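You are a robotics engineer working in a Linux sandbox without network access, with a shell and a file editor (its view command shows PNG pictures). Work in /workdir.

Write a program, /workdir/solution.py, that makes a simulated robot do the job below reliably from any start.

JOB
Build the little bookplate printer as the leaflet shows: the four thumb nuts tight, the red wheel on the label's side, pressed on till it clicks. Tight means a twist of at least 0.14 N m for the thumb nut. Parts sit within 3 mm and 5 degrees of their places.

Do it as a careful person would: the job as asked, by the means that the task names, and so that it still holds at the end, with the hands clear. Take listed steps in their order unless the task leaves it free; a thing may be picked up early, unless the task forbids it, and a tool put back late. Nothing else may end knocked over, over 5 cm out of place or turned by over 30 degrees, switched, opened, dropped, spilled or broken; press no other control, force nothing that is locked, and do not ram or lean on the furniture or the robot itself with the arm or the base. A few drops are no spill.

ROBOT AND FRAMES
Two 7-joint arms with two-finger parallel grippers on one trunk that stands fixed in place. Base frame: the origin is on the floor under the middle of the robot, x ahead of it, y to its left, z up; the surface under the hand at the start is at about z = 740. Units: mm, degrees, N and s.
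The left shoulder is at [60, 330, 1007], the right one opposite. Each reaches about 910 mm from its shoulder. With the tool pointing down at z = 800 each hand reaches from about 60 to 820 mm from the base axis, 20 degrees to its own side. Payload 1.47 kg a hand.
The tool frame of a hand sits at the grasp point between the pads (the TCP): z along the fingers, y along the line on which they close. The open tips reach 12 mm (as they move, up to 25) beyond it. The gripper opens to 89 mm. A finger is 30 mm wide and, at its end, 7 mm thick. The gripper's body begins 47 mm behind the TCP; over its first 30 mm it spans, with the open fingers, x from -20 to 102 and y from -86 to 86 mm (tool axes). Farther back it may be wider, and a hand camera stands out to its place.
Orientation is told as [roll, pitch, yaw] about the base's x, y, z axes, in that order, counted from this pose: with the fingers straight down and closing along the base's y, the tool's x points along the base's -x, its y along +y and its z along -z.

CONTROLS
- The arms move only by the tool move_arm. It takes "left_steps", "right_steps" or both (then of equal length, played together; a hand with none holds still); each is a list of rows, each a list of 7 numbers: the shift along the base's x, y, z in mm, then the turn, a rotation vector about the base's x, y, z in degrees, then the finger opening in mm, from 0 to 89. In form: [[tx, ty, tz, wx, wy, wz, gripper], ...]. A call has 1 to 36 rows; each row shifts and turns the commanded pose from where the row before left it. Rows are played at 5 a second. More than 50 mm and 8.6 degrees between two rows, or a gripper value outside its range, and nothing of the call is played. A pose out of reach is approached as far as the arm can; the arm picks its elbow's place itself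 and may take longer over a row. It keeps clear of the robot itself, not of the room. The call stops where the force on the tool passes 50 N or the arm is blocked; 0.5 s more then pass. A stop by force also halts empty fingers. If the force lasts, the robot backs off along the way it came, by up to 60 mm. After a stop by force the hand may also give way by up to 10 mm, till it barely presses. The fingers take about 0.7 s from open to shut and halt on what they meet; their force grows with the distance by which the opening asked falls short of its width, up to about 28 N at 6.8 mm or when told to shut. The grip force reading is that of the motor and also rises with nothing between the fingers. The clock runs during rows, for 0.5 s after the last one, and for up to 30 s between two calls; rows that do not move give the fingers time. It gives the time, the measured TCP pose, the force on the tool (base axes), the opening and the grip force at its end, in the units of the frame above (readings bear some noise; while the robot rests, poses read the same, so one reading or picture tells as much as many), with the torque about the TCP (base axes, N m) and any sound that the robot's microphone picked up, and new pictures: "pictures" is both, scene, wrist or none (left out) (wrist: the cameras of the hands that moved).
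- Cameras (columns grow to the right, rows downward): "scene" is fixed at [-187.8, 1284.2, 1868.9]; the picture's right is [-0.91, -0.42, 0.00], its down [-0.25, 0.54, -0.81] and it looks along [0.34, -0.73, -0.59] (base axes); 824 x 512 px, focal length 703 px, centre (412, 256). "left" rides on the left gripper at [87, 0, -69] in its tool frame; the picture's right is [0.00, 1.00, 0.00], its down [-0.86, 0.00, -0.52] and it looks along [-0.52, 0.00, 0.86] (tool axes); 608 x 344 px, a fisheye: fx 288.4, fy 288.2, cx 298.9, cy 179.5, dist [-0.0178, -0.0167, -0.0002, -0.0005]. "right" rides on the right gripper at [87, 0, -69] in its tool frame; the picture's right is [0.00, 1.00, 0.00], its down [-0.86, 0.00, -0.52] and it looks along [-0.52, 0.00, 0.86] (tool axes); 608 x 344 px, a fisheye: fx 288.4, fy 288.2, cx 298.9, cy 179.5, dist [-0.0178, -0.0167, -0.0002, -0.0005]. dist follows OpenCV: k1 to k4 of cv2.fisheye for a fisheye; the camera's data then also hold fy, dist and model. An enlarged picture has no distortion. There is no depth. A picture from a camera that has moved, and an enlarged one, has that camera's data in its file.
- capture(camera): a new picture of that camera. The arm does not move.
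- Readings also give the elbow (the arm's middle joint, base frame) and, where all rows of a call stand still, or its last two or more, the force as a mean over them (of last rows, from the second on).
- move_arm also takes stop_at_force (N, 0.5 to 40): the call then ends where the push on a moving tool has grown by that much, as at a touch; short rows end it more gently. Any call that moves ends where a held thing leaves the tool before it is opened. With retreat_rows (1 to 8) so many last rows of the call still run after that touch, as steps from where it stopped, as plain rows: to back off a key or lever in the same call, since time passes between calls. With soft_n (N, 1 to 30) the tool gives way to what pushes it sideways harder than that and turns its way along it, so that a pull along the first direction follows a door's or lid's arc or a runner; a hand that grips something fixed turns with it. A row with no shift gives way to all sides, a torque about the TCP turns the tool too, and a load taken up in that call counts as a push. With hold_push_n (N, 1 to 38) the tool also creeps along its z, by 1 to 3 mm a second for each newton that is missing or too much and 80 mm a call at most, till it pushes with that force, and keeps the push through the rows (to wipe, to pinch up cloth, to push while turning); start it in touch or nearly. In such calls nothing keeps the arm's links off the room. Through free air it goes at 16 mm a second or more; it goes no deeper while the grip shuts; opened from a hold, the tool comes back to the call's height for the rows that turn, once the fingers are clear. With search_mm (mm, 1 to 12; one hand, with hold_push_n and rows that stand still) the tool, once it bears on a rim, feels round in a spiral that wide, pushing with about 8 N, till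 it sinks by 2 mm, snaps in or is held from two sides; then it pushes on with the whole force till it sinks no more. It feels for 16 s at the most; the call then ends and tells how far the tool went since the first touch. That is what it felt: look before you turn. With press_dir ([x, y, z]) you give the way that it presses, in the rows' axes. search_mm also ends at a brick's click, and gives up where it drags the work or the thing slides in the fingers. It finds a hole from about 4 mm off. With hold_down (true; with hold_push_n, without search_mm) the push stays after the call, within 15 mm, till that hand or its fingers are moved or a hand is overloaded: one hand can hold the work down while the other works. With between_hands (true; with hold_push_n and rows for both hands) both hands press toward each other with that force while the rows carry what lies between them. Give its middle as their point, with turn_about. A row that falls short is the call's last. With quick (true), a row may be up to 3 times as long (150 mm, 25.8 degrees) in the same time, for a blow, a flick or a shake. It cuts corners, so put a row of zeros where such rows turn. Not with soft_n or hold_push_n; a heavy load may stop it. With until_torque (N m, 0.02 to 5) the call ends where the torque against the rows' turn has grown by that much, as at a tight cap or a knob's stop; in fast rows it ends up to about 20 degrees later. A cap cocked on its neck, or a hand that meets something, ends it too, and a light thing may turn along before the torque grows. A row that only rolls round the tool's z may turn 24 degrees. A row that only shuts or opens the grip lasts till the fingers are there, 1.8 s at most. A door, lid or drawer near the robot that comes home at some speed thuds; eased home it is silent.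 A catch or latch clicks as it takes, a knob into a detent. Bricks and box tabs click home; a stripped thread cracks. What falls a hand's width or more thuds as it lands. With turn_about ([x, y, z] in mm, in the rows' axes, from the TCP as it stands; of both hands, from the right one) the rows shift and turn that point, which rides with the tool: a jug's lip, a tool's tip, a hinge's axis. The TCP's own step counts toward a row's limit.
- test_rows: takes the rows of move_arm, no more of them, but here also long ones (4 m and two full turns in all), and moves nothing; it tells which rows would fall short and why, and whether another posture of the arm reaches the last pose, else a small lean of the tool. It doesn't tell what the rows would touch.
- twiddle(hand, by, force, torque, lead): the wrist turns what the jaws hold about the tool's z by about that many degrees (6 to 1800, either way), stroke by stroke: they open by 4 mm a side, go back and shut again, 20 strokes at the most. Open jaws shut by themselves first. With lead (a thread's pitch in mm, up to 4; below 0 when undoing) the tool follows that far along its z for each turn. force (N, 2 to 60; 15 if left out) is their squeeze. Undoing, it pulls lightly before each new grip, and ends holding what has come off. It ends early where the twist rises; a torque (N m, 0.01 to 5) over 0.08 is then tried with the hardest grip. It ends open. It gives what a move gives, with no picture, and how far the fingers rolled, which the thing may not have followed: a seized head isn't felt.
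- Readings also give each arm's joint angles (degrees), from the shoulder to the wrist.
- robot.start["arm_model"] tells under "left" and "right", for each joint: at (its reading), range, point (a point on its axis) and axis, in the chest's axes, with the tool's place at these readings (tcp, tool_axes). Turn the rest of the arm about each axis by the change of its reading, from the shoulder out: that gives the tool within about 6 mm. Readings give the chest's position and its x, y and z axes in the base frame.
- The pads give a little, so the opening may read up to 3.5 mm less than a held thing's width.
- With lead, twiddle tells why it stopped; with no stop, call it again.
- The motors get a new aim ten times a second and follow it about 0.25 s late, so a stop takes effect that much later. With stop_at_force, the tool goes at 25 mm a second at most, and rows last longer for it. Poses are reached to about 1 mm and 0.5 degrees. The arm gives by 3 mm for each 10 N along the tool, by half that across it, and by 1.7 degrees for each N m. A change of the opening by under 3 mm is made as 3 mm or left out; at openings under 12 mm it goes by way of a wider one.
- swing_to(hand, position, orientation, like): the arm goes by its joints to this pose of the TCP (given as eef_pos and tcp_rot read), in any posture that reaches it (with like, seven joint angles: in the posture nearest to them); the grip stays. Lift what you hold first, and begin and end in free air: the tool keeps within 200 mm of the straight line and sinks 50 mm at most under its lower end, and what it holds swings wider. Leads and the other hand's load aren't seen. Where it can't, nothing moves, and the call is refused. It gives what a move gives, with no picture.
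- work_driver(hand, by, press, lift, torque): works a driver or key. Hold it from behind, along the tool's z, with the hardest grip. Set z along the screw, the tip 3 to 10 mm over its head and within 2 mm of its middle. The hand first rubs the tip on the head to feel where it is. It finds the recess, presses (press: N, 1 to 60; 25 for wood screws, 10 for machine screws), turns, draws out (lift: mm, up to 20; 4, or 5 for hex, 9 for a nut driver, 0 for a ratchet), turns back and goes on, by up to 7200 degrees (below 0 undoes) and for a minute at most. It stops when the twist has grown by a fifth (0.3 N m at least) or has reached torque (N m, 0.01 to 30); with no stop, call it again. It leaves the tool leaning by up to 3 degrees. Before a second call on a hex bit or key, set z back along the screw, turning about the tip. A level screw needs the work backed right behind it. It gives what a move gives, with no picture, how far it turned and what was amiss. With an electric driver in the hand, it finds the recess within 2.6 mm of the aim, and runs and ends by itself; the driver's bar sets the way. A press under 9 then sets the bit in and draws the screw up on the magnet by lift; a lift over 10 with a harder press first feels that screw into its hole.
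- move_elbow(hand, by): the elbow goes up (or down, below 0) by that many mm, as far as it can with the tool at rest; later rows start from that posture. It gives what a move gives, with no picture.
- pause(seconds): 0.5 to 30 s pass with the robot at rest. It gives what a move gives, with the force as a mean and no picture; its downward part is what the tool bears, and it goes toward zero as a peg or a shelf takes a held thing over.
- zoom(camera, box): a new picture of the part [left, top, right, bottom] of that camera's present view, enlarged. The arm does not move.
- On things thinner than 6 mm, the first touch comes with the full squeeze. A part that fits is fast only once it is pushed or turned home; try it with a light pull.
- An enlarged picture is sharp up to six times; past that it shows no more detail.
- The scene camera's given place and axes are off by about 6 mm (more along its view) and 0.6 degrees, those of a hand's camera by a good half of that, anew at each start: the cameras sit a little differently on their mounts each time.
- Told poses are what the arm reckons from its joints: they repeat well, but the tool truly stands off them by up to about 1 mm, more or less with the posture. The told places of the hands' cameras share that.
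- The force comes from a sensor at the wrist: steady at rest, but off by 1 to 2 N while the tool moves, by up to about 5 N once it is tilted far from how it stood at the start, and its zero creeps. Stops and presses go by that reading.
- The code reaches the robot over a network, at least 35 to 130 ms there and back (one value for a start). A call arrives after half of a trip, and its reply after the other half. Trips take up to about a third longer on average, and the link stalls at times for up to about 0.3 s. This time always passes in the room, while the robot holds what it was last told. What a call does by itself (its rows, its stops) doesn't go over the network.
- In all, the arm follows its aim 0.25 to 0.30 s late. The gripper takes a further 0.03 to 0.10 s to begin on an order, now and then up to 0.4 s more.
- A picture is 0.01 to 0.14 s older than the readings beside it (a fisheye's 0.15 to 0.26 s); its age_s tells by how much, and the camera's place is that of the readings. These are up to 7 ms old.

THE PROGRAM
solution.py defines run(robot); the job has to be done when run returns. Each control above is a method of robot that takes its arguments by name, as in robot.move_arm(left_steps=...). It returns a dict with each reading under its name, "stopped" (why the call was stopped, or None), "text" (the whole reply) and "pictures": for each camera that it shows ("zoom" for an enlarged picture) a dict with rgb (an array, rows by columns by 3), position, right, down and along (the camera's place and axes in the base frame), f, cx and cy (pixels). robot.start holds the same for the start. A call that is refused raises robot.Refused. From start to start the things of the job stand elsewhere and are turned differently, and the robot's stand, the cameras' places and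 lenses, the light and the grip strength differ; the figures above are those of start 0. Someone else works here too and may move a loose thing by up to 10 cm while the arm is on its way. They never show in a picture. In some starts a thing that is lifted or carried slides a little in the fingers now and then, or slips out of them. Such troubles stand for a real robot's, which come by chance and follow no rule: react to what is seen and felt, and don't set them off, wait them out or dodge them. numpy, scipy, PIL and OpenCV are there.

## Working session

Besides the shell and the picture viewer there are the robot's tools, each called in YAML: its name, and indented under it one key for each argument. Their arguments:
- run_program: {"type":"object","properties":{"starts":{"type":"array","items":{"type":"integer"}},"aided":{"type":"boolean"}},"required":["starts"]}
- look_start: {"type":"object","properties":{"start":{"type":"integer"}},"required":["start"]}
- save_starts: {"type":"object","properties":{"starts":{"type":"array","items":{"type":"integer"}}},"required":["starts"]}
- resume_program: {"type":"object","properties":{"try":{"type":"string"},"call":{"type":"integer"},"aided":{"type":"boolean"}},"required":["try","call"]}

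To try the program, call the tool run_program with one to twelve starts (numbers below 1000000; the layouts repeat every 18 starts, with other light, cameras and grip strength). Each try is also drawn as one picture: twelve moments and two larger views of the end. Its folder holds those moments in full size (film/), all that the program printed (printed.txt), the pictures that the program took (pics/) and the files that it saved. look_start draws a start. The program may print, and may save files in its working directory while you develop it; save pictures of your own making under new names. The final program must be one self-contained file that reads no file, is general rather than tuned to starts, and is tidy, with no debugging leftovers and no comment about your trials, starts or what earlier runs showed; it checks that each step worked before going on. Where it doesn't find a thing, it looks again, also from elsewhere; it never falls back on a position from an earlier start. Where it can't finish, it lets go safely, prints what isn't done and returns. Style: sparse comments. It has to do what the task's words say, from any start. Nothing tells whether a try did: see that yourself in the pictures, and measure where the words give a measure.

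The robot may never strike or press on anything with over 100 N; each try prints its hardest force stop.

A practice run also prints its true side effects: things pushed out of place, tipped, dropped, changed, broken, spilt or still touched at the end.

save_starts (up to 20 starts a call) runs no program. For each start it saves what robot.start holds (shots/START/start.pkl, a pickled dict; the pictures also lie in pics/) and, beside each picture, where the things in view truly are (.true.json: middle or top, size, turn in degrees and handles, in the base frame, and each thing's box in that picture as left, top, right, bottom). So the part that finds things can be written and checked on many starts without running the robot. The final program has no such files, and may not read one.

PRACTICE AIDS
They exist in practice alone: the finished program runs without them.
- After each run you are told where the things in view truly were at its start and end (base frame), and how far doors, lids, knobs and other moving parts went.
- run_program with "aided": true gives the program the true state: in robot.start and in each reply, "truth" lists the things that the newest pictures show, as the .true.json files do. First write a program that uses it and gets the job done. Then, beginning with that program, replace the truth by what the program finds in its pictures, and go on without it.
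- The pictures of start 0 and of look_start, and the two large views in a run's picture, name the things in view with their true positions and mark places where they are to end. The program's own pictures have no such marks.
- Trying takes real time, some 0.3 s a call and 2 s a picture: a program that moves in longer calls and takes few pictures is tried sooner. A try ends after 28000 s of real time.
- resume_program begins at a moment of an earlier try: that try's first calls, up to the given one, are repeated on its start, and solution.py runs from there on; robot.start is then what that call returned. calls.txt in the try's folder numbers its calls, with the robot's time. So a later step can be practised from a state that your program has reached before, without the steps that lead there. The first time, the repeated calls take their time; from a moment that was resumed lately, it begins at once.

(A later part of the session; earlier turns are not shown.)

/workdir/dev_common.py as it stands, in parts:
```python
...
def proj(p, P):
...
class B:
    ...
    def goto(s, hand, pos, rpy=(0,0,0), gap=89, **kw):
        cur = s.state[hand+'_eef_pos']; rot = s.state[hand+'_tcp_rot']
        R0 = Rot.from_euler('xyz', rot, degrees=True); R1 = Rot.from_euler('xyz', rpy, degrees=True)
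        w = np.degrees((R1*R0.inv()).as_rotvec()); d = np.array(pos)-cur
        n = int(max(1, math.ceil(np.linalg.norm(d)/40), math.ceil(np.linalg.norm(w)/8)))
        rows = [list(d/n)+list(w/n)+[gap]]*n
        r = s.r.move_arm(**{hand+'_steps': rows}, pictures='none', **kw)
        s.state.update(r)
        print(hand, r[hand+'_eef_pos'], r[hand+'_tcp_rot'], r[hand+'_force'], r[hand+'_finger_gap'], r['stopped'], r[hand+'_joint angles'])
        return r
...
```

run_program:
  starts: [0,2,9]
  aided: true

```text
start 0: the program ran to its end; ended at 15 s after 13 calls; force stops 0; side effects: none; picture: runs/004_start0/film.png
truly, at the start (base frame, mm): printer base middle [535.0, -60.0, 805.0], turned -90.0 degrees; lower bearing middle [535.0, 78.0, 760.0], turned -171.0 degrees; lower bearing middle [446.0, 288.0, 760.0], turned -40.0 degrees; side block middle [585.0, 245.0, 772.0], turned -90.0 degrees; side block middle [383.0, 89.0, 772.0], turned 55.0 degrees; bearing cap middle [398.0, 392.0, 748.0], turned -1.0 degrees; bearing cap middle [504.0, 150.0, 757.0], turned -45.0 degrees; short roller middle [550.0, -300.0, 767.0], turned -90.0 degrees; long roller middle [537.0, -225.0, 767.0], turned -90.0 degrees; bed plate middle [395.0, -320.0, 761.0], turned -90.0 degrees; felt pad middle [388.0, -60.0, 759.0], turned -90.0 degrees; thumb nut middle [441.0, 48.0, 755.0], turned -90.0 degrees; thumb nut middle [353.0, 168.0, 755.0], turned -169.0 degrees; thumb nut middle [332.0, 295.0, 750.0], turned -38.0 degrees; thumb nut middle [575.0, 338.0, 755.0], turned 65.0 degrees; hand wheel middle [600.0, -422.0, 763.0], turned 67.0 degrees
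truly, at the end (base frame, mm): printer base middle [535.0, -60.0, 805.0], turned -90.0 degrees; lower bearing middle [535.0, 78.0, 760.0], turned -171.0 degrees; lower bearing middle [446.0, 288.0, 760.0], turned -40.0 degrees; side block middle [585.0, 245.0, 772.0], turned -90.0 degrees; side block middle [383.0, 89.0, 772.0], turned 55.0 degrees; bearing cap middle [398.0, 392.0, 748.0], turned -1.0 degrees; bearing cap middle [504.0, 150.0, 757.0], turned -45.0 degrees; short roller middle [550.0, -300.0, 767.0], turned -90.0 degrees; long roller middle [537.0, -225.0, 767.0], turned -90.0 degrees; bed plate middle [395.0, -320.0, 761.0], turned -90.0 degrees; felt pad middle [388.0, -60.0, 759.0], turned -90.0 degrees; thumb nut middle [441.0, 48.0, 755.0], turned -90.0 degrees; thumb nut middle [353.0, 168.0, 755.0], turned -169.0 degrees; thumb nut middle [332.0, 295.0, 750.0], turned -38.0 degrees; thumb nut middle [575.0, 338.0, 755.0], turned 65.0 degrees; hand wheel middle [600.0, -422.0, 763.0], turned 67.0 degrees
0, 89.0, 772.0], 'size': [84.0, 16.0, 46.0], 'yaw': 55.0, 'tilt': 0, 'foot_top_z': [749.0, 795.0]}, {'name': 'bearing cap', 'centre': [398.0, 392.0, 748.0], 'size': [84.0, 16.0, 16.0], 'yaw': -1.0, 'tilt': 90, 'foot_top_z': [740.0, 756.0]}, {'name': 'bearing cap', 'centre': [504.0, 150.0, 757.0], 'size': [84.0, 16.0, 16.0], 'yaw': -45.0, 'tilt': 0, 'foot_top_z': [749.0, 765.0]}, {'name': 'short roller', 'centre': [550.0, -300.0, 767.0], 'size': [32.0, 32.0, 106.0], 'yaw': -90.0, 'tilt': 90, 'foot_top_z': [751.0, 783.0]}, {'name': 'long roller', 'centre': [537.0, -225.0, 767.0], 'size': [32.0, 32.0, 131.0], 'yaw': -90.0, 'tilt': 90, 'foot_top_z': [751.0, 783.0]}, {'name': 'bed plate', 'centre': [395.0, -320.0, 761.0], 'size': [190.0, 56.0, 8.0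], 'yaw': -90.0, 'tilt': 0, 'foot_top_z': [757.0, 765.0]}, {'name': 'felt pad', 'centre': [388.0, -60.0, 759.0], 'size': [110.0, 52.0, 5.0], 'yaw': -90.0, 'tilt': 0, 'foot_top_z': [757.0, 762.0]}, {'name': 'thumb nut', 'centre': [441.0, 48.0, 755.0], 'size': [26.0, 26.0, 13.0], 'yaw': -90.0, 'tilt': 0, 'foot_top_z': [749.0, 762.0]}, {'name': 'thumb nut', 'centre': [353.0, 168.0, 755.0], 'size': [26.0, 26.0, 13.0], 'yaw': -169.0, 'tilt': 0, 'foot_top_z': [749.0, 762.0]}, {'name': 'thumb nut', 'centre': [332.0, 295.0, 750.0], 'size': [26.0, 26.0, 13.0], 'yaw': -38.0, 'tilt': 44, 'foot_top_z': [734.0, 767.0]}, {'name': 'thumb nut', 'centre': [575.0, 338.0, 755.0], 'size': [26.0, 26.0, 13.0], 'yaw': 65.0, 'tilt': 0, 'foot_top_z': [749.0, 762.0]}, {'name': 'hand wheel', 'centre': [600.0, -422.0, 763.0], 'size': [58.0, 58.0, 28.0], 'yaw': 67.0, 'tilt': 0, 'foot_top_z': [749.0, 777.0]}]
left [368.2, 381.2, 1092.3] [-0.1, 0.0, 0.0] [0.1, 0.1, 0.4] 88.7 None [41.8, -41.6, -33.5, 124.4, -21.4, 91.9, -165.3]
right [414.9, -60.2, 1000.5] [-0.3, -19.9, -0.2] [-0.2, 0.3, -0.4] 88.7 None [83.2, -19.9, -36.4, 131.6, -32.8, 55.2, -115.7]
right [404.7, -59.6, 859.3] [0.3, -40.0, 0.2] [-0.2, -0.3, -1.1] 88.7 None [70.8, -4.9, -27.1, 148.7, -83.2, 28.3, -62.9]
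right [414.6, -59.7, 1000.6] [-0.1, -20.1, 0.0] [0.4, 0.3, -0.7] 88.7 None [81.0, -19.7, -34.5, 132.1, -32.1, 54.3, -116.5]
right [600.1, -60.3, 999.0] [0.3, 16.8, 0.1] [0.2, 0.2, 0.7] 88.7 None [35.3, 53.4, -36.8, 35.0, 33.9, 113.0, -163.7]
right [533.8, -59.3, 999.9] [0.0, 0.4, -0.1] [-0.5, -0.2, -0.2] 88.7 None [75.7, 22.0, -55.6, 93.4, 18.9, 74.9, -162.9]
right [518.8, -233.6, 1000.2] [0.0, -0.4, 60.1] [0.7, -0.4, 0.3] 88.7 None [-37.3, 99.9, 136.3, 105.4, -88.0, 136.7, -175.4]

start 2: the program ran to its end; ended at 14 s after 13 calls; force stops 0; side effects: none; picture: runs/004_start2/film.png
truly, at the start (base frame, mm): printer base middle [609.0, -57.0, 805.0], turned 105.0 degrees; lower bearing middle [653.0, 143.0, 760.0], turned -176.0 degrees; lower bearing middle [538.0, 137.0, 760.0], turned 74.0 degrees; side block middle [708.0, 279.0, 772.0], turned 95.0 degrees; side block middle [447.0, 346.0, 772.0], turned 74.0 degrees; bearing cap middle [557.0, 367.0, 756.0], turned -97.0 degrees; bearing cap middle [506.0, 371.0, 756.0], turned -86.0 degrees; short roller middle [650.0, -300.0, 767.0], turned -90.0 degrees; long roller middle [637.0, -225.0, 767.0], turned -90.0 degrees; bed plate middle [495.0, -320.0, 761.0], turned -90.0 degrees; felt pad middle [488.0, -60.0, 759.0], turned -90.0 degrees; thumb nut middle [499.0, 218.0, 755.0], turned -74.0 degrees; thumb nut middle [432.0, 88.0, 751.0], turned -116.0 degrees; thumb nut middle [608.0, 354.0, 755.0], turned -38.0 degrees; thumb nut middle [658.0, 249.0, 755.0], turned 44.0 degrees; hand wheel middle [626.0, -445.0, 763.0], turned -92.0 degrees
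truly, at the end (base frame, mm): printer base middle [609.0, -57.0, 805.0], turned 105.0 degrees; lower bearing middle [653.0, 143.0, 760.0], turned -176.0 degrees; lower bearing middle [538.0, 137.0, 760.0], turned 74.0 degrees; side block middle [708.0, 279.0, 772.0], turned 95.0 degrees; side block middle [447.0, 346.0, 772.0], turned 74.0 degrees; bearing cap middle [557.0, 367.0, 756.0], turned -97.0 degrees; bearing cap middle [506.0, 371.0, 756.0], turned -86.0 degrees; short roller middle [650.0, -300.0, 767.0], turned -90.0 degrees; long roller middle [637.0, -225.0, 767.0], turned -90.0 degrees; bed plate middle [495.0, -320.0, 761.0], turned -90.0 degrees; felt pad middle [488.0, -60.0, 759.0], turned -90.0 degrees; thumb nut middle [499.0, 218.0, 755.0], turned -74.0 degrees; thumb nut middle [432.0, 88.0, 751.0], turned -116.0 degrees; thumb nut middle [608.0, 354.0, 755.0], turned -38.0 degrees; thumb nut middle [658.0, 249.0, 755.0], turned 44.0 degrees; hand wheel middle [626.0, -445.0, 763.0], turned -92.0 degrees
, 346.0, 772.0], 'size': [84.0, 16.0, 46.0], 'yaw': 74.0, 'tilt': 0, 'foot_top_z': [749.0, 795.0]}, {'name': 'bearing cap', 'centre': [557.0, 367.0, 756.0], 'size': [84.0, 16.0, 16.0], 'yaw': -97.0, 'tilt': 11, 'foot_top_z': [740.0, 771.0]}, {'name': 'bearing cap', 'centre': [506.0, 371.0, 756.0], 'size': [84.0, 16.0, 16.0], 'yaw': -86.0, 'tilt': 11, 'foot_top_z': [740.0, 771.0]}, {'name': 'short roller', 'centre': [650.0, -300.0, 767.0], 'size': [32.0, 32.0, 106.0], 'yaw': -90.0, 'tilt': 90, 'foot_top_z': [751.0, 783.0]}, {'name': 'long roller', 'centre': [637.0, -225.0, 767.0], 'size': [32.0, 32.0, 131.0], 'yaw': -90.0, 'tilt': 90, 'foot_top_z': [751.0, 783.0]}, {'name': 'bed plate', 'centre': [495.0, -320.0, 761.0], 'size': [190.0, 56.0,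 8.0], 'yaw': -90.0, 'tilt': 0, 'foot_top_z': [757.0, 765.0]}, {'name': 'felt pad', 'centre': [488.0, -60.0, 759.0], 'size': [110.0, 52.0, 5.0], 'yaw': -90.0, 'tilt': 0, 'foot_top_z': [757.0, 762.0]}, {'name': 'thumb nut', 'centre': [499.0, 218.0, 755.0], 'size': [26.0, 26.0, 13.0], 'yaw': -74.0, 'tilt': 0, 'foot_top_z': [749.0, 762.0]}, {'name': 'thumb nut', 'centre': [432.0, 88.0, 751.0], 'size': [26.0, 26.0, 13.0], 'yaw': -116.0, 'tilt': 48, 'foot_top_z': [734.0, 767.0]}, {'name': 'thumb nut', 'centre': [608.0, 354.0, 755.0], 'size': [26.0, 26.0, 13.0], 'yaw': -38.0, 'tilt': 0, 'foot_top_z': [749.0, 762.0]}, {'name': 'thumb nut', 'centre': [658.0, 249.0, 755.0], 'size': [26.0, 26.0, 13.0], 'yaw': 44.0, 'tilt': 0, 'foot_top_z': [749.0, 762.0]}, {'name': 'hand wheel', 'centre': [626.0, -445.0, 763.0], 'size': [58.0, 58.0, 28.0], 'yaw': -92.0, 'tilt': 0, 'foot_top_z': [749.0, 777.0]}]
left [370.1, 379.7, 1092.3] [0.0, 0.0, 0.0] [-0.1, -0.1, 0.0] 88.8 None [62.8, -52.7, -41.7, 122.7, -32.6, 99.9, -151.8]
right [489.0, -57.4, 999.5] [0.0, -19.9, 0.0] [-0.1, -0.2, -0.4] 88.8 None [59.9, -5.2, -22.8, 122.3, -18.7, 47.9, -132.3]
right [478.7, -57.3, 860.4] [0.1, -40.0, -0.1] [-0.1, -0.8, -0.6] 88.8 None [55.1, 5.4, -19.9, 138.0, -82.1, 20.4, -68.8]
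right [489.1, -55.9, 999.8] [-0.1, -20.0, 0.1] [0.0, -0.2, -0.2] 88.8 None [55.6, -5.0, -18.4, 122.1, -18.4, 47.8, -132.5]
right [635.7, -57.0, 1000.1] [0.0, 9.3, -0.1] [-0.2, 0.3, 0.3] 88.8 None [29.2, 55.0, -20.0, 28.5, 19.7, 106.6, -159.5]
right [609.3, -57.3, 1000.0] [-0.1, 0.1, 0.0] [-0.1, -0.1, -0.2] 88.8 None [45.6, 31.3, -28.1, 72.2, 14.3, 80.1, -161.5]
right [593.5, -201.0, 998.9] [0.0, 0.0, 50.5] [0.0, 0.2, -0.1] 88.8 None [-35.0, 84.2, 120.9, 87.5, -84.9, 121.0, -175.0]

start 9: the program ran to its end; ended at 15 s after 13 calls; force stops 0; side effects: none; picture: runs/004_start9/film.png
truly, at the start (base frame, mm): printer base middle [490.0, -35.0, 805.0], turned 89.0 degrees; lower bearing middle [442.0, 334.0, 760.0], turned 100.0 degrees; lower bearing middle [339.0, 410.0, 760.0], turned -34.0 degrees; side block middle [517.0, 387.0, 772.0], turned 73.0 degrees; side block middle [470.0, 175.0, 772.0], turned -90.0 degrees; bearing cap middle [357.0, 88.0, 757.0], turned 180.0 degrees; bearing cap middle [405.0, 175.0, 757.0], turned -90.0 degrees; short roller middle [500.0, -250.0, 767.0], turned -90.0 degrees; long roller middle [487.0, -175.0, 767.0], turned -90.0 degrees; bed plate middle [345.0, -270.0, 761.0], turned -90.0 degrees; felt pad middle [338.0, -10.0, 759.0], turned -90.0 degrees; thumb nut middle [414.0, 257.0, 755.0], turned 99.0 degrees; thumb nut middle [370.0, 270.0, 755.0], turned -21.0 degrees; thumb nut middle [355.0, 135.0, 755.0], turned -146.0 degrees; thumb nut middle [518.0, 175.0, 755.0], turned 23.0 degrees; hand wheel middle [527.0, -431.0, 763.0], turned 133.0 degrees
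truly, at the end (base frame, mm): printer base middle [490.0, -35.0, 805.0], turned 89.0 degrees; lower bearing middle [442.0, 334.0, 760.0], turned 100.0 degrees; lower bearing middle [339.0, 410.0, 760.0], turned -34.0 degrees; side block middle [517.0, 387.0, 772.0], turned 73.0 degrees; side block middle [470.0, 175.0, 772.0], turned -90.0 degrees; bearing cap middle [357.0, 88.0, 757.0], turned 180.0 degrees; bearing cap middle [405.0, 175.0, 757.0], turned -90.0 degrees; short roller middle [500.0, -250.0, 767.0], turned -90.0 degrees; long roller middle [487.0, -175.0, 767.0], turned -90.0 degrees; bed plate middle [345.0, -270.0, 761.0], turned -90.0 degrees; felt pad middle [338.0, -10.0, 759.0], turned -90.0 degrees; thumb nut middle [414.0, 257.0, 755.0], turned 99.0 degrees; thumb nut middle [370.0, 270.0, 755.0], turned -21.0 degrees; thumb nut middle [355.0, 135.0, 755.0], turned -146.0 degrees; thumb nut middle [518.0, 175.0, 755.0], turned 23.0 degrees; hand wheel middle [527.0, -431.0, 763.0], turned 133.0 degrees
.0, 175.0, 772.0], 'size': [84.0, 16.0, 46.0], 'yaw': -90.0, 'tilt': 0, 'foot_top_z': [749.0, 795.0]}, {'name': 'bearing cap', 'centre': [357.0, 88.0, 757.0], 'size': [84.0, 16.0, 16.0], 'yaw': 180.0, 'tilt': 0, 'foot_top_z': [749.0, 765.0]}, {'name': 'bearing cap', 'centre': [405.0, 175.0, 757.0], 'size': [84.0, 16.0, 16.0], 'yaw': -90.0, 'tilt': 0, 'foot_top_z': [749.0, 765.0]}, {'name': 'short roller', 'centre': [500.0, -250.0, 767.0], 'size': [32.0, 32.0, 106.0], 'yaw': -90.0, 'tilt': 90, 'foot_top_z': [751.0, 783.0]}, {'name': 'long roller', 'centre': [487.0, -175.0, 767.0], 'size': [32.0, 32.0, 131.0], 'yaw': -90.0, 'tilt': 90, 'foot_top_z': [751.0, 783.0]}, {'name': 'bed plate', 'centre': [345.0, -270.0, 761.0], 'size': [190.0, 56.0, 8.0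], 'yaw': -90.0, 'tilt': 0, 'foot_top_z': [757.0, 765.0]}, {'name': 'felt pad', 'centre': [338.0, -10.0, 759.0], 'size': [110.0, 52.0, 5.0], 'yaw': -90.0, 'tilt': 0, 'foot_top_z': [757.0, 762.0]}, {'name': 'thumb nut', 'centre': [414.0, 257.0, 755.0], 'size': [26.0, 26.0, 13.0], 'yaw': 99.0, 'tilt': 0, 'foot_top_z': [749.0, 762.0]}, {'name': 'thumb nut', 'centre': [370.0, 270.0, 755.0], 'size': [26.0, 26.0, 13.0], 'yaw': -21.0, 'tilt': 0, 'foot_top_z': [749.0, 762.0]}, {'name': 'thumb nut', 'centre': [355.0, 135.0, 755.0], 'size': [26.0, 26.0, 13.0], 'yaw': -146.0, 'tilt': 0, 'foot_top_z': [749.0, 762.0]}, {'name': 'thumb nut', 'centre': [518.0, 175.0, 755.0], 'size': [26.0, 26.0, 13.0], 'yaw': 23.0, 'tilt': 0, 'foot_top_z': [749.0, 762.0]}, {'name': 'hand wheel', 'centre': [527.0, -431.0, 763.0], 'size': [58.0, 58.0, 28.0], 'yaw': 133.0, 'tilt': 0, 'foot_top_z': [749.0, 777.0]}]
left [368.2, 380.0, 1092.9] [-0.1, -0.1, -0.1] [0.0, -0.5, 0.0] 88.8 None [33.4, -38.5, -28.7, 124.8, -17.3, 90.0, -169.9]
right [369.9, -34.9, 1000.9] [0.1, -19.7, -0.1] [0.3, -0.1, 0.5] 88.8 None [64.0, -18.9, -12.6, 134.3, -24.1, 54.0, -115.7]
right [360.0, -34.0, 859.9] [0.1, -40.0, 0.1] [-0.2, 0.2, 0.1] 88.8 None [52.9, -6.2, 0.6, 150.3, -75.1, 32.1, -61.6]
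right [369.3, -34.8, 998.9] [-0.2, -20.3, 0.1] [0.2, 0.4, 0.1] 88.8 None [62.9, -18.9, -11.3, 134.8, -24.5, 53.5, -115.4]
right [570.4, -35.0, 1002.0] [0.2, 20.1, -0.1] [0.1, -0.2, 0.0] 88.8 None [33.4, 49.4, -20.2, 38.4, 23.1, 112.5, -157.1]
right [490.0, -35.4, 999.2] [-0.4, 0.2, -0.1] [0.2, 0.2, -0.1] 88.8 None [60.7, 10.2, -28.6, 100.4, 4.9, 71.0, -149.0]
right [470.4, -231.1, 1001.3] [0.2, -0.9, 68.9] [-0.5, 0.2, 0.6] 88.8 None [-37.0, 104.9, 140.8, 113.9, -83.3, 141.1, -175.8]
```

```bash
cd /workdir && python3 -c "
import cv2,numpy as np
rows=[np.hstack([cv2.imread(f'runs/004_start{s}/{n}.png') for n in ('front','top','side')]) for s in (0,2,9)]
cv2.imwrite('tmp/a.png',np.vstack(rows))
"
```

```text
(no output)
```

View /workdir/tmp/a.png

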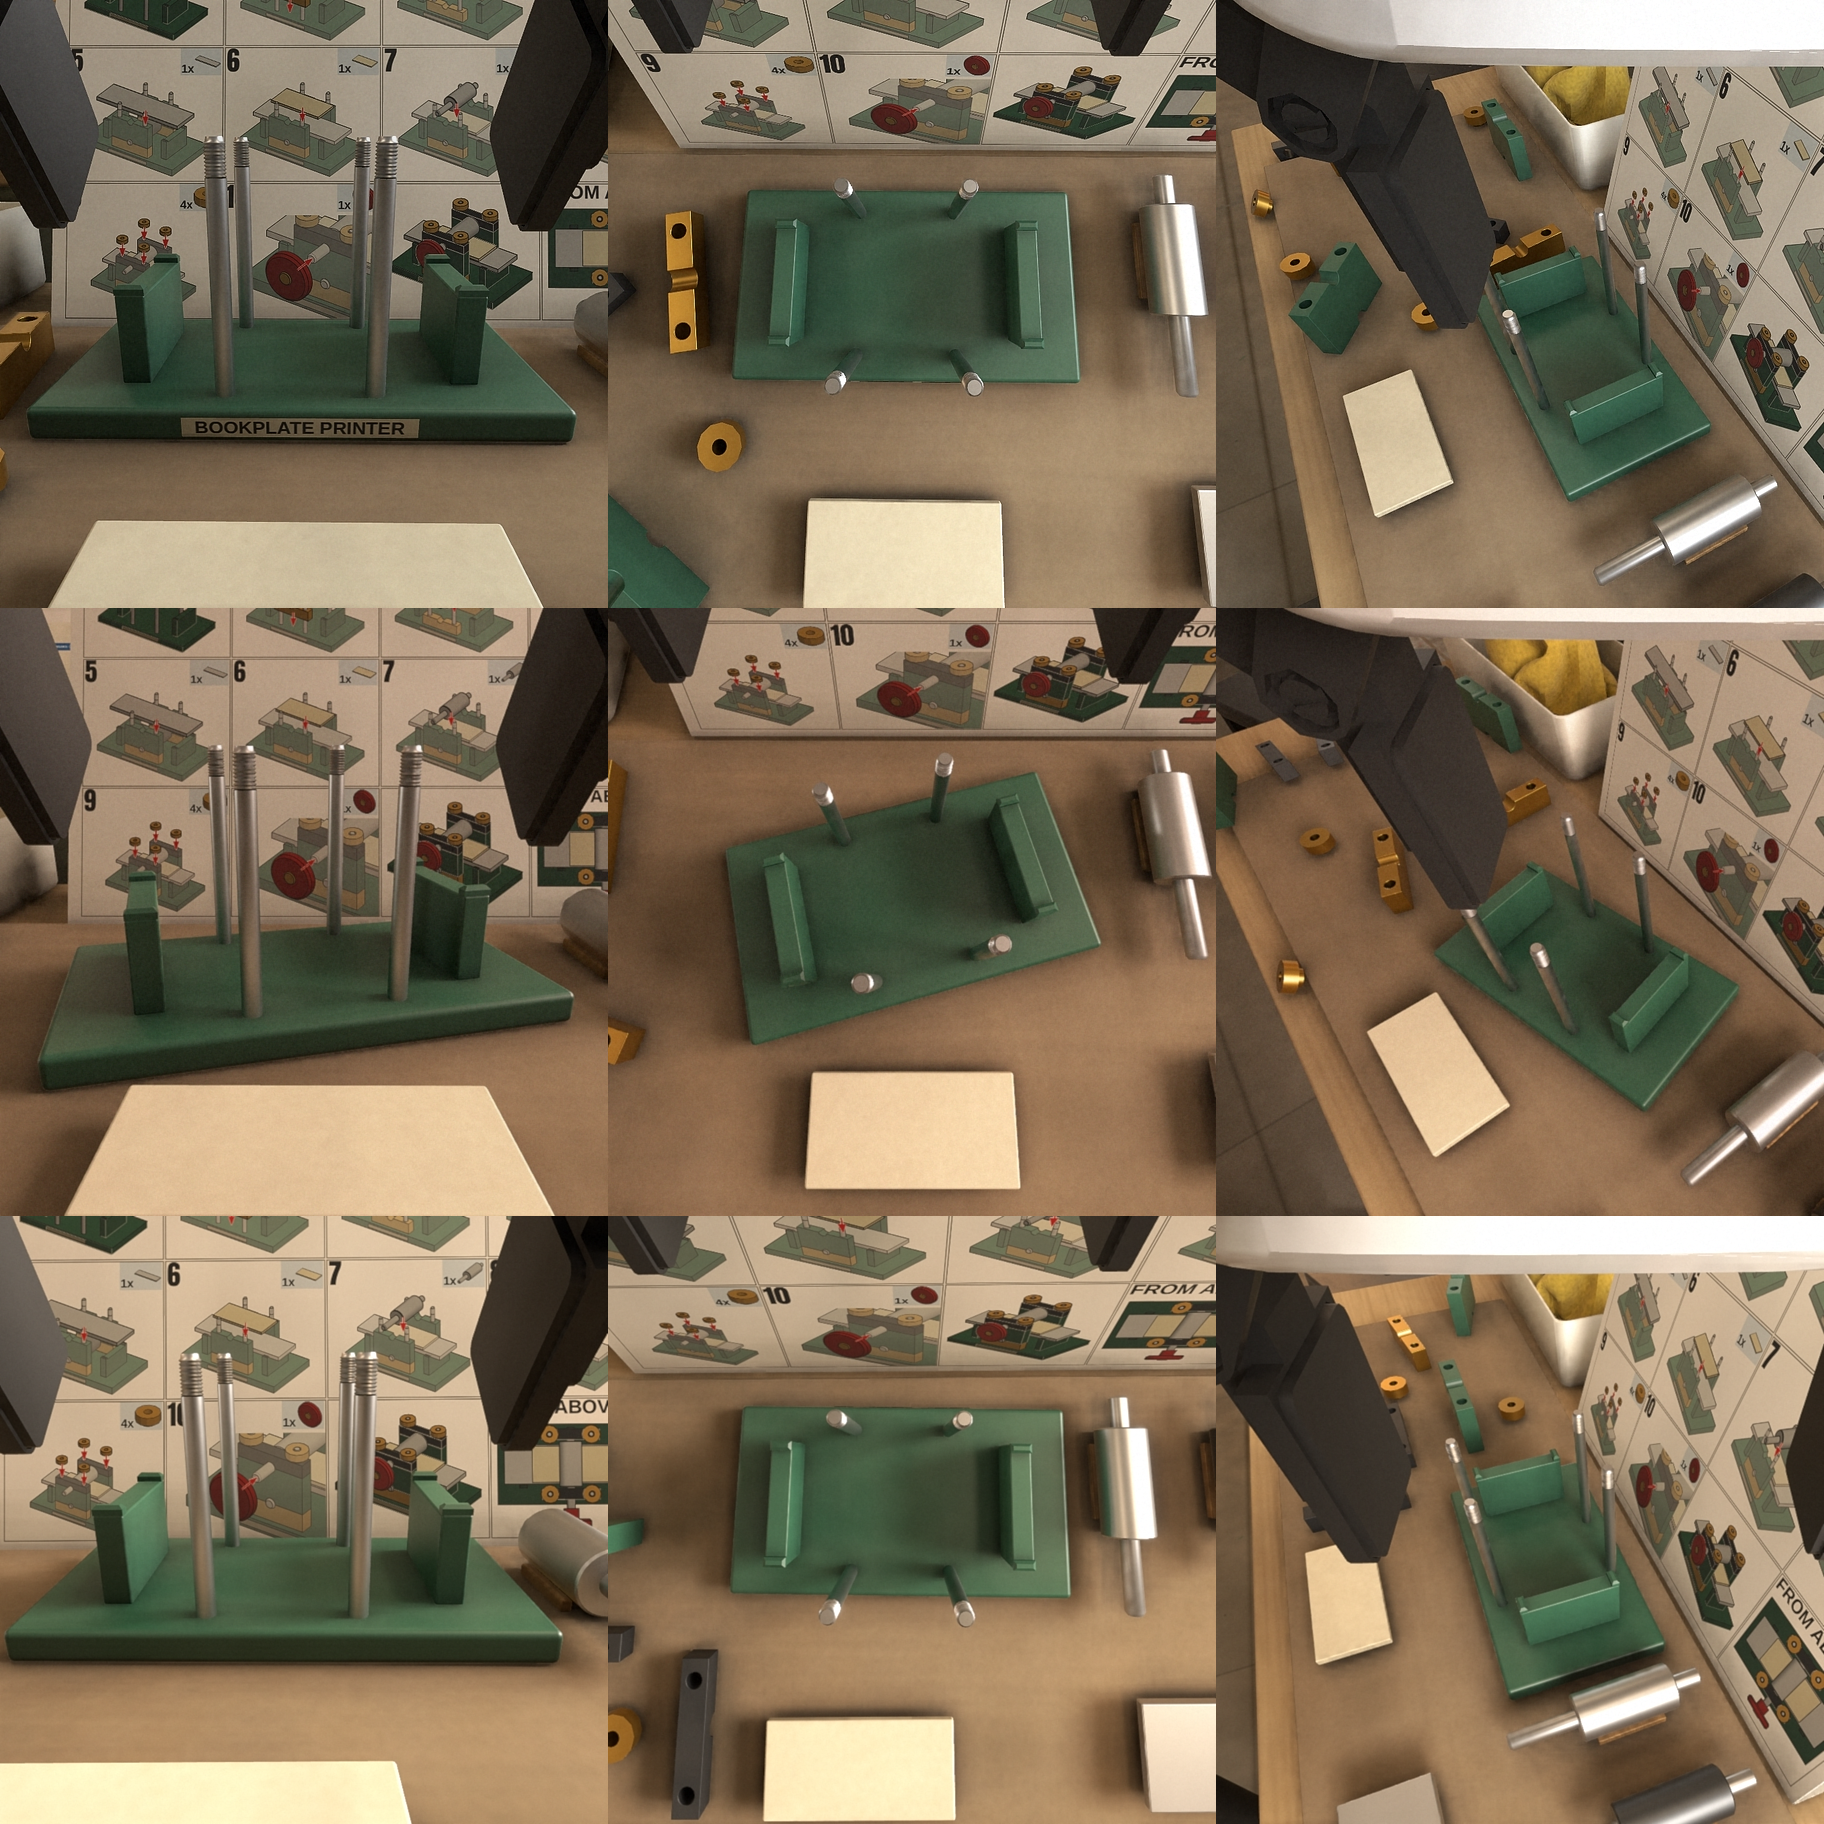

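```bash
cd /workdir && cat dev_common.py > solution.py; cat >> solution.py <<'EOF'
def run(robot):
    b = B(robot)
    sc = robot.start['pictures']['scene']
    P = np.array([400, 330, 1000.])
    d = sc['position'] - P
    az = np.degrees(np.arctan2(d[1], d[0]))
    def shot(name):
        u, v = proj(sc, P+[0,0,70])
        z = robot.zoom(camera='scene', box=[int(u-130), int(v-130), int(u+130), int(v+130)])['pictures']['zoom']
        pickle.dump((z, dict(b.state)), open(name+'.pkl','wb'))
        cv2.imwrite(name+'.png', z['rgb'][:, :, ::-1])
    b.goto('left', P, [0,0,az-90], gap=16); b.goto('left', P, [0,0,az-90], gap=16)
    shot('side16')
    for g in (16, 56, 89):
        b.goto('left', P, [0,0,az], gap=g); b.goto('left', P, [0,0,az], gap=g)
        robot.pause(seconds=1)
        shot('back%d'%g)
    # touch the mat
    b.goto('left', [450,290,900], [0,0,60])
    for g in (89, 70, 58, 50, 40, 32, 26, 16, 8, 0):
        b.goto('left', [450,290,790], [0,0,90], gap=g)
        b.goto('left', [450,290,790], [0,0,90], gap=g)
        r = robot.move_arm(left_steps=[[0,0,-1.5,0,0,0,g]]*30, stop_at_force=3, pictures='none'); b.state.update(r)
        r = robot.pause(seconds=0.6)
        print('TOUCH', g, r['left_eef_pos'], r['left_force'], r['left_finger_gap'])
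    b.goto('left', [450,290,900], [0,0,90], gap=0)
EOF
sed -i 's/^        print(hand, r\[hand/        if 0: print(hand, r[hand/' solution.py
```

```text
(no output)
```

run_program:
  starts: [14]

```text
start 14: the program ran to its end; ended at 70 s after 57 calls; force stops 0; side effects: none; picture: runs/005_start14/film.png
truly, at the start (base frame, mm): printer base middle [585.0, 40.0, 805.0], turned -90.0 degrees; lower bearing middle [535.0, 360.0, 760.0], turned 94.0 degrees; lower bearing middle [396.0, 391.0, 760.0], turned -86.0 degrees; side block middle [530.0, 268.0, 772.0], turned -44.0 degrees; side block middle [598.0, 299.0, 772.0], turned -80.0 degrees; bearing cap middle [574.0, 456.0, 757.0], turned -85.0 degrees; bearing cap middle [488.0, 151.0, 757.0], turned -86.0 degrees; short roller middle [600.0, -200.0, 767.0], turned -90.0 degrees; long roller middle [587.0, -125.0, 767.0], turned -90.0 degrees; bed plate middle [445.0, -220.0, 761.0], turned -90.0 degrees; felt pad middle [438.0, 40.0, 759.0], turned -90.0 degrees; thumb nut middle [635.0, 225.0, 755.0], turned -61.0 degrees; thumb nut middle [441.0, 167.0, 755.0], turned -76.0 degrees; thumb nut middle [374.0, 274.0, 746.0], turned -177.0 degrees; thumb nut middle [382.0, 196.0, 751.0], turned -65.0 degrees; hand wheel middle [617.0, -382.0, 763.0], turned 163.0 degrees
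truly, at the end (base frame, mm): printer base middle [585.0, 40.0, 805.0], turned -90.0 degrees; lower bearing middle [535.0, 360.0, 760.0], turned 94.0 degrees; lower bearing middle [396.0, 391.0, 760.0], turned -86.0 degrees; side block middle [486.0, 251.0, 757.0], turned -107.0 degrees; side block middle [598.0, 299.0, 772.0], turned -80.0 degrees; bearing cap middle [574.0, 456.0, 757.0], turned -85.0 degrees; bearing cap middle [488.0, 151.0, 757.0], turned -86.0 degrees; short roller middle [600.0, -200.0, 767.0], turned -90.0 degrees; long roller middle [588.0, -125.0, 767.0], turned -90.0 degrees; bed plate middle [445.0, -220.0, 761.0], turned -90.0 degrees; felt pad middle [438.0, 40.0, 759.0], turned -90.0 degrees; thumb nut middle [635.0, 225.0, 755.0], turned -61.0 degrees; thumb nut middle [441.0, 167.0, 755.0], turned -76.0 degrees; thumb nut middle [374.0, 274.0, 746.0], turned -177.0 degrees; thumb nut middle [382.0, 196.0, 750.0], turned -66.0 degrees; hand wheel middle [617.0, -382.0, 763.0], turned 163.0 degrees
TOUCH 89 [451.4, 286.9, 793.6] [-1.5, -1.9, 12.7] 86.5
TOUCH 70 [450.4, 290.8, 782.4] [-2.2, 2.2, 4.6] 72.5
TOUCH 58 [450.6, 289.4, 786.3] [-0.2, -0.3, 0.7] 58.5
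TOUCH 50 [450.5, 290.4, 787.7] [-0.1, 0.1, 1.0] 50.4
TOUCH 40 [451.1, 289.7, 788.9] [-0.1, 0.0, 0.5] 40.3
TOUCH 32 [450.9, 290.2, 790.0] [0.4, -0.3, 0.7] 32.5
TOUCH 26 [450.6, 290.3, 789.7] [-0.3, 0.1, 0.4] 26.0
TOUCH 16 [449.7, 290.4, 774.3] [0.2, -0.2, 0.8] 16.0
TOUCH 8 [449.4, 289.5, 773.9] [0.1, 0.1, 0.4] 8.4
TOUCH 0 [449.9, 290.0, 773.4] [0.1, -0.2, 0.7] 0.0
```

```bash
cd /workdir && cat > tmp/grid.py <<'EOF'
import sys; sys.path.insert(0,'/workdir')
from dev_common import *
ims=[]
for n in ('side16','back16','back89'):
    z,st=pickle.load(open(f'/workdir/runs/005_start14/{n}.pkl','rb'))
    im=cv2.resize(z['rgb'][:,:,::-1].copy(),None,fx=1.0,fy=1.0)
    im=np.clip(255*(im/255.)**0.6,0,255).astype(np.uint8)
    P=np.array(st['left_eef_pos']); R=Rot.from_euler('xyz',st['left_tcp_rot'],degrees=True).as_matrix()@np.diag([-1,1,-1.])
    ax=0 if n.startswith('side') else 1
    for a in range(-100,121,20):
        for zz in range(-160,41,20):
            q=np.zeros(3); q[ax]=a; q[2]=zz
            u,v=proj(z,P+R@q)
            cv2.circle(im,(int(round(u)),int(round(v))),3 if a==0 or zz==0 else 1,(0,0,255),-1)
    ims.append(im); print(im.shape)
cv2.imwrite('/workdir/tmp/a.png',np.hstack(ims))
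EOF
python3 tmp/grid.py
```

```text
(512, 824, 3)
(512, 824, 3)
(512, 824, 3)
```

View /workdir/tmp/a.png

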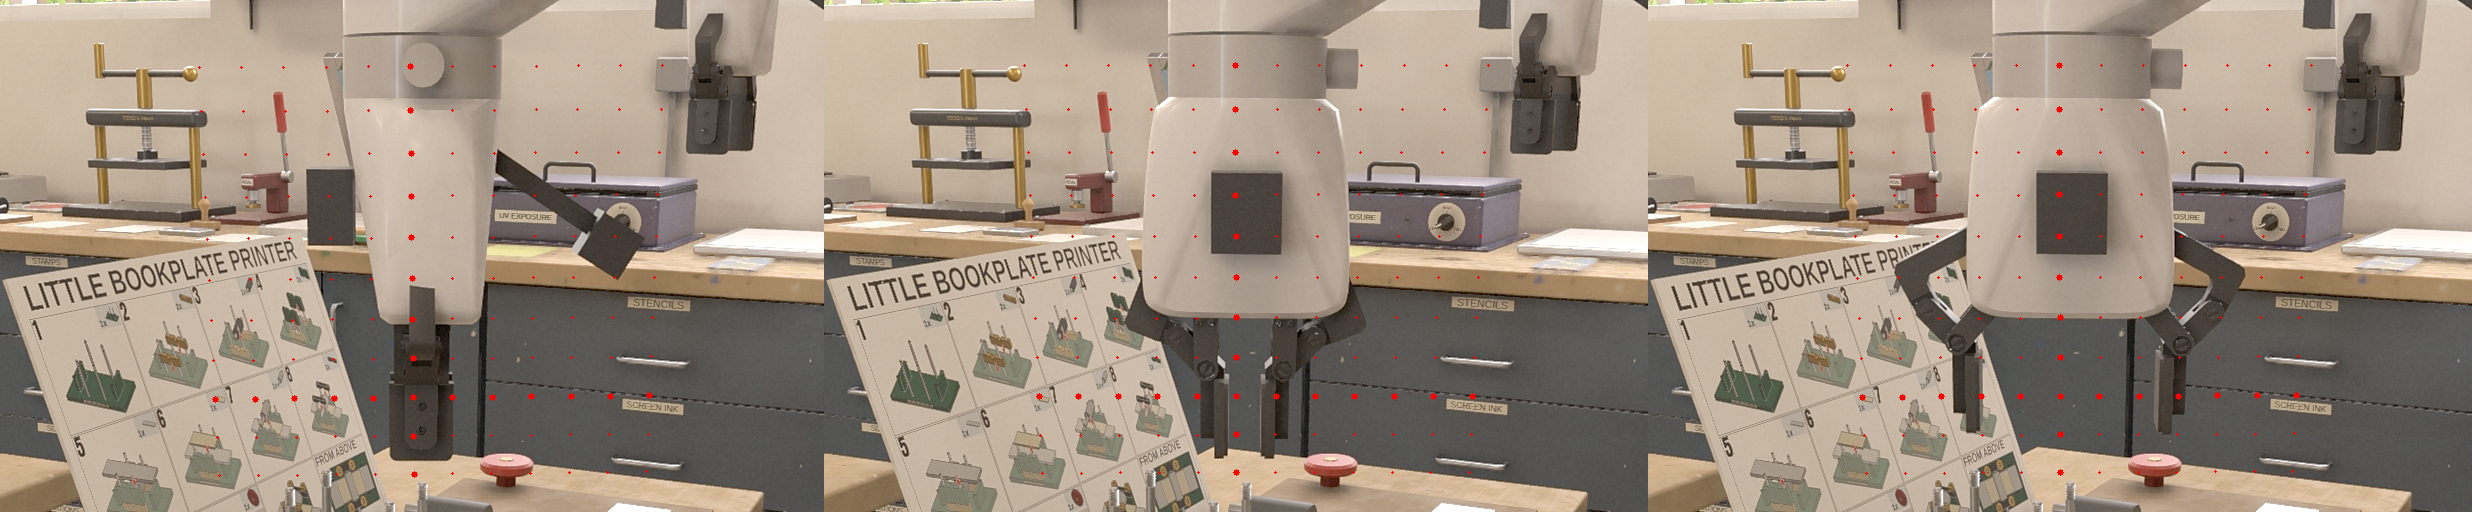

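```bash
cd /workdir && cat >> dev_common.py <<'EOF'
    def shot(s, hand, P, half, name):
        p = s.state['pictures'][hand] if False else None
        pos = np.array(s.state[hand+'_eef_pos']); R = Rot.from_euler('xyz', s.state[hand+'_tcp_rot'], degrees=True).as_matrix()@np.diag([-1,1,-1.])
        c = dict(s.r.start['pictures'][hand])
        p0 = np.array(s.r.start[hand+'_eef_pos']); R0 = Rot.from_euler('xyz', s.r.start[hand+'_tcp_rot'], degrees=True).as_matrix()@np.diag([-1,1,-1.])
        c['position'] = pos + R@R0.T@(c['position']-p0)
        for k in ('right','down','along'): c[k] = R@R0.T@c[k]
        u, v = proj(c, P)
        box = [int(max(0,u-half)), int(max(0,v-half)), int(min(608,u+half)), int(min(344,v+half))]
        return s.box(hand, box, name)
    def box(s, hand, box, name):
        z = s.r.zoom(camera=hand, box=box)['pictures']['zoom']
        pickle.dump((z, {k:v for k,v in s.state.items() if k.startswith(hand)}, hand), open(name+'.pkl','wb'))
        cv2.imwrite(name+'.png', z['rgb'][:, :, ::-1])
        return z
    def rest(s, t=0.6):
        s.state.update(s.r.pause(seconds=t)); return s.state
EOF
sed -i 's/^        print(hand, r\[hand/        if 0: print(hand, r[hand/' dev_common.py
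cat dev_common.py > solution.py; cat >> solution.py <<'EOF'
def run(robot):
    b = B(robot)
    H='right'
    b.goto(H, [470,-400,900], [0,0,0])
    for g in (89, 70, 58, 50, 40, 32, 26, 16, 0):
        b.goto(H, [470,-400,780], [0,0,0], gap=g)
        b.goto(H, [470,-400,780], [0,0,0], gap=g)
        b.rest()
        if g in (89,50,16,0): b.box(H, [130,150,470,344], 'fing%d'%g)
        r = robot.move_arm(right_steps=[[0,0,-1.,0,0,0,g]]*30, stop_at_force=3, pictures='none'); b.state.update(r)
        r = b.rest()
        print('TOUCH', g, r[H+'_eef_pos'], r[H+'_force'], r[H+'_finger_gap'])
    b.goto(H, [470,-400,860], [0,0,0]); 
    b.goto(H, [560,-420,800], [0,-35,0]); b.rest(); b.shot(H, [600,-422,763], 90, 'wheel')
    b.goto(H, [560,-420,900], [0,0,0])
    b.goto(H, [620,-262,900], [0,0,0]); b.rest(); b.shot(H, [540,-262,767], 140, 'rollers')
    b.goto(H, [480,-320,900], [0,0,0]); b.rest(); b.shot(H, [395,-320,767], 170, 'plate')
    b.goto(H, [400,-320,900], [0,0,-90])
    b.goto(H, [400,-470,790], [0,-45,-270+360]) if 0 else None
    b.goto(H, [300,-320,900], [0,0,0])
    b.goto(H, [330,-320,790], [0,-45,0]); b.rest(); b.shot(H, [395,-320,760], 170, 'plate_side')
    b.goto(H, [330,-320,900], [0,-20,0])
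    b.goto(H, [330,-60,900], [0,-20,0])
    b.goto(H, [330,-60,790], [0,-45,0]); b.rest(); b.shot(H, [388,-60,760], 120, 'felt_side')
    b.goto(H, [330,-60,950], [0,-20,0])
    b.goto(H, [330,-300,1000], [0,0,0])
    H='left'
    b.goto(H, [380,295,900], [0,0,0]); b.goto(H, [350,295,800], [0,0,0]); b.rest(); b.shot(H, [332,295,750], 60, 'nut_tilt')
    b.goto(H, [340,295,800], [0,0,90]); b.rest(); b.shot(H, [332,295,750], 60, 'nut_tilt2')
    b.goto(H, [398,392,800], [0,0,90]); b.rest(); b.shot(H, [398,392,748], 120, 'cap_side')
    b.goto(H, [446,288,850], [0,0,50]); b.goto(H, [446,288,805], [0,0,50]); b.rest(); b.shot(H, [446,288,760], 130, 'bearing_side')
    b.goto(H, [446,288,850], [0,0,50]); b.goto(H, [585,245,850], [0,0,0]); b.goto(H, [580,245,825], [0,0,0]); b.rest(); b.shot(H, [585,245,772], 130, 'block_side')
    b.goto(H, [585,245,900], [0,0,0])
EOF
```

```text
(no output)
```

run_program:
  starts: [0]

```text
start 0: the program ran to its end; ended at 119 s after 93 calls; force stops 0; side effects: none; picture: runs/006_start0/film.png
truly, at the start (base frame, mm): printer base middle [535.0, -60.0, 805.0], turned -90.0 degrees; lower bearing middle [535.0, 78.0, 760.0], turned -171.0 degrees; lower bearing middle [446.0, 288.0, 760.0], turned -40.0 degrees; side block middle [585.0, 245.0, 772.0], turned -90.0 degrees; side block middle [383.0, 89.0, 772.0], turned 55.0 degrees; bearing cap middle [398.0, 392.0, 748.0], turned -1.0 degrees; bearing cap middle [504.0, 150.0, 757.0], turned -45.0 degrees; short roller middle [550.0, -300.0, 767.0], turned -90.0 degrees; long roller middle [537.0, -225.0, 767.0], turned -90.0 degrees; bed plate middle [395.0, -320.0, 761.0], turned -90.0 degrees; felt pad middle [388.0, -60.0, 759.0], turned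 -90.0 degrees; thumb nut middle [441.0, 48.0, 755.0], turned -90.0 degrees; thumb nut middle [353.0, 168.0, 755.0], turned -169.0 degrees; thumb nut middle [332.0, 295.0, 750.0], turned -38.0 degrees; thumb nut middle [575.0, 338.0, 755.0], turned 65.0 degrees; hand wheel middle [600.0, -422.0, 763.0], turned 67.0 degrees
truly, at the end (base frame, mm): printer base middle [535.0, -60.0, 805.0], turned -90.0 degrees; lower bearing middle [535.0, 78.0, 760.0], turned -171.0 degrees; lower bearing middle [446.0, 288.0, 760.0], turned -40.0 degrees; side block middle [585.0, 245.0, 772.0], turned -90.0 degrees; side block middle [383.0, 89.0, 772.0], turned 55.0 degrees; bearing cap middle [398.0, 392.0, 748.0], turned -1.0 degrees; bearing cap middle [504.0, 150.0, 757.0], turned -45.0 degrees; short roller middle [550.0, -300.0, 767.0], turned -90.0 degrees; long roller middle [538.0, -225.0, 767.0], turned -90.0 degrees; bed plate middle [395.0, -320.0, 761.0], turned -90.0 degrees; felt pad middle [388.0, -60.0, 759.0], turned -90.0 degrees; thumb nut middle [441.0, 48.0, 755.0], turned -90.0 degrees; thumb nut middle [353.0, 168.0, 755.0], turned -169.0 degrees; thumb nut middle [332.0, 295.0, 750.0], turned -38.0 degrees; thumb nut middle [575.0, 338.0, 755.0], turned 65.0 degrees; hand wheel middle [600.0, -422.0, 763.0], turned 67.0 degrees
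TOUCH 89 [469.8, -400.2, 761.3] [0.5, -0.5, 0.4] 88.7
TOUCH 70 [470.2, -400.2, 767.4] [0.1, -0.4, 0.0] 70.0
TOUCH 58 [469.8, -399.8, 770.0] [0.1, -0.5, 0.3] 58.0
TOUCH 50 [470.6, -400.6, 771.7] [0.2, 0.1, 0.2] 50.0
TOUCH 40 [470.1, -400.2, 773.0] [0.1, 0.2, 0.1] 40.0
TOUCH 32 [469.7, -400.5, 773.7] [0.0, -0.1, 0.1] 32.0
TOUCH 26 [470.1, -399.4, 774.1] [0.2, -0.7, 0.0] 26.0
TOUCH 16 [470.2, -400.0, 774.2] [0.4, -0.3, -0.1] 16.0
TOUCH 0 [469.8, -399.9, 773.3] [0.2, -0.5, 0.1] 0.0
```

```bash
cd /workdir && cat > tmp/mont.py <<'EOF'
import sys,cv2,numpy as np
# usage: mont.py out cols size files...
out,cols,size=sys.argv[1],int(sys.argv[2]),int(sys.argv[3])
ims=[]
for f in sys.argv[4:]:
    im=cv2.imread(f)
    if im is None: continue
    s=size/max(im.shape[:2]); im=cv2.resize(im,None,fx=s,fy=s,interpolation=cv2.INTER_AREA if s<1 else cv2.INTER_CUBIC)
    cv2.putText(im,f.split('/')[-1][:-4],(4,14),cv2.FONT_HERSHEY_SIMPLEX,0.45,(255,255,255),1)
    ims.append(im)
H=max(i.shape[0] for i in ims);W=max(i.shape[1] for i in ims)
ims=[cv2.copyMakeBorder(i,0,H-i.shape[0],0,W-i.shape[1],0) for i in ims]
while len(ims)%cols: ims.append(np.zeros_like(ims[0]))
cv2.imwrite(out,np.vstack([np.hstack(ims[i:i+cols]) for i in range(0,len(ims),cols)]))
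EOF
cd runs/006_start0; python3 ../../tmp/mont.py ../../tmp/a.png 2 608 fing89.png fing50.png fing16.png fing0.png; python3 ../../tmp/mont.py ../../tmp/b.png 4 456 wheel.png rollers.png plate.png plate_side.png felt_side.png nut_tilt.png nut_tilt2.png cap_side.png bearing_side.png block_side.png
```

```text
(no output)
```

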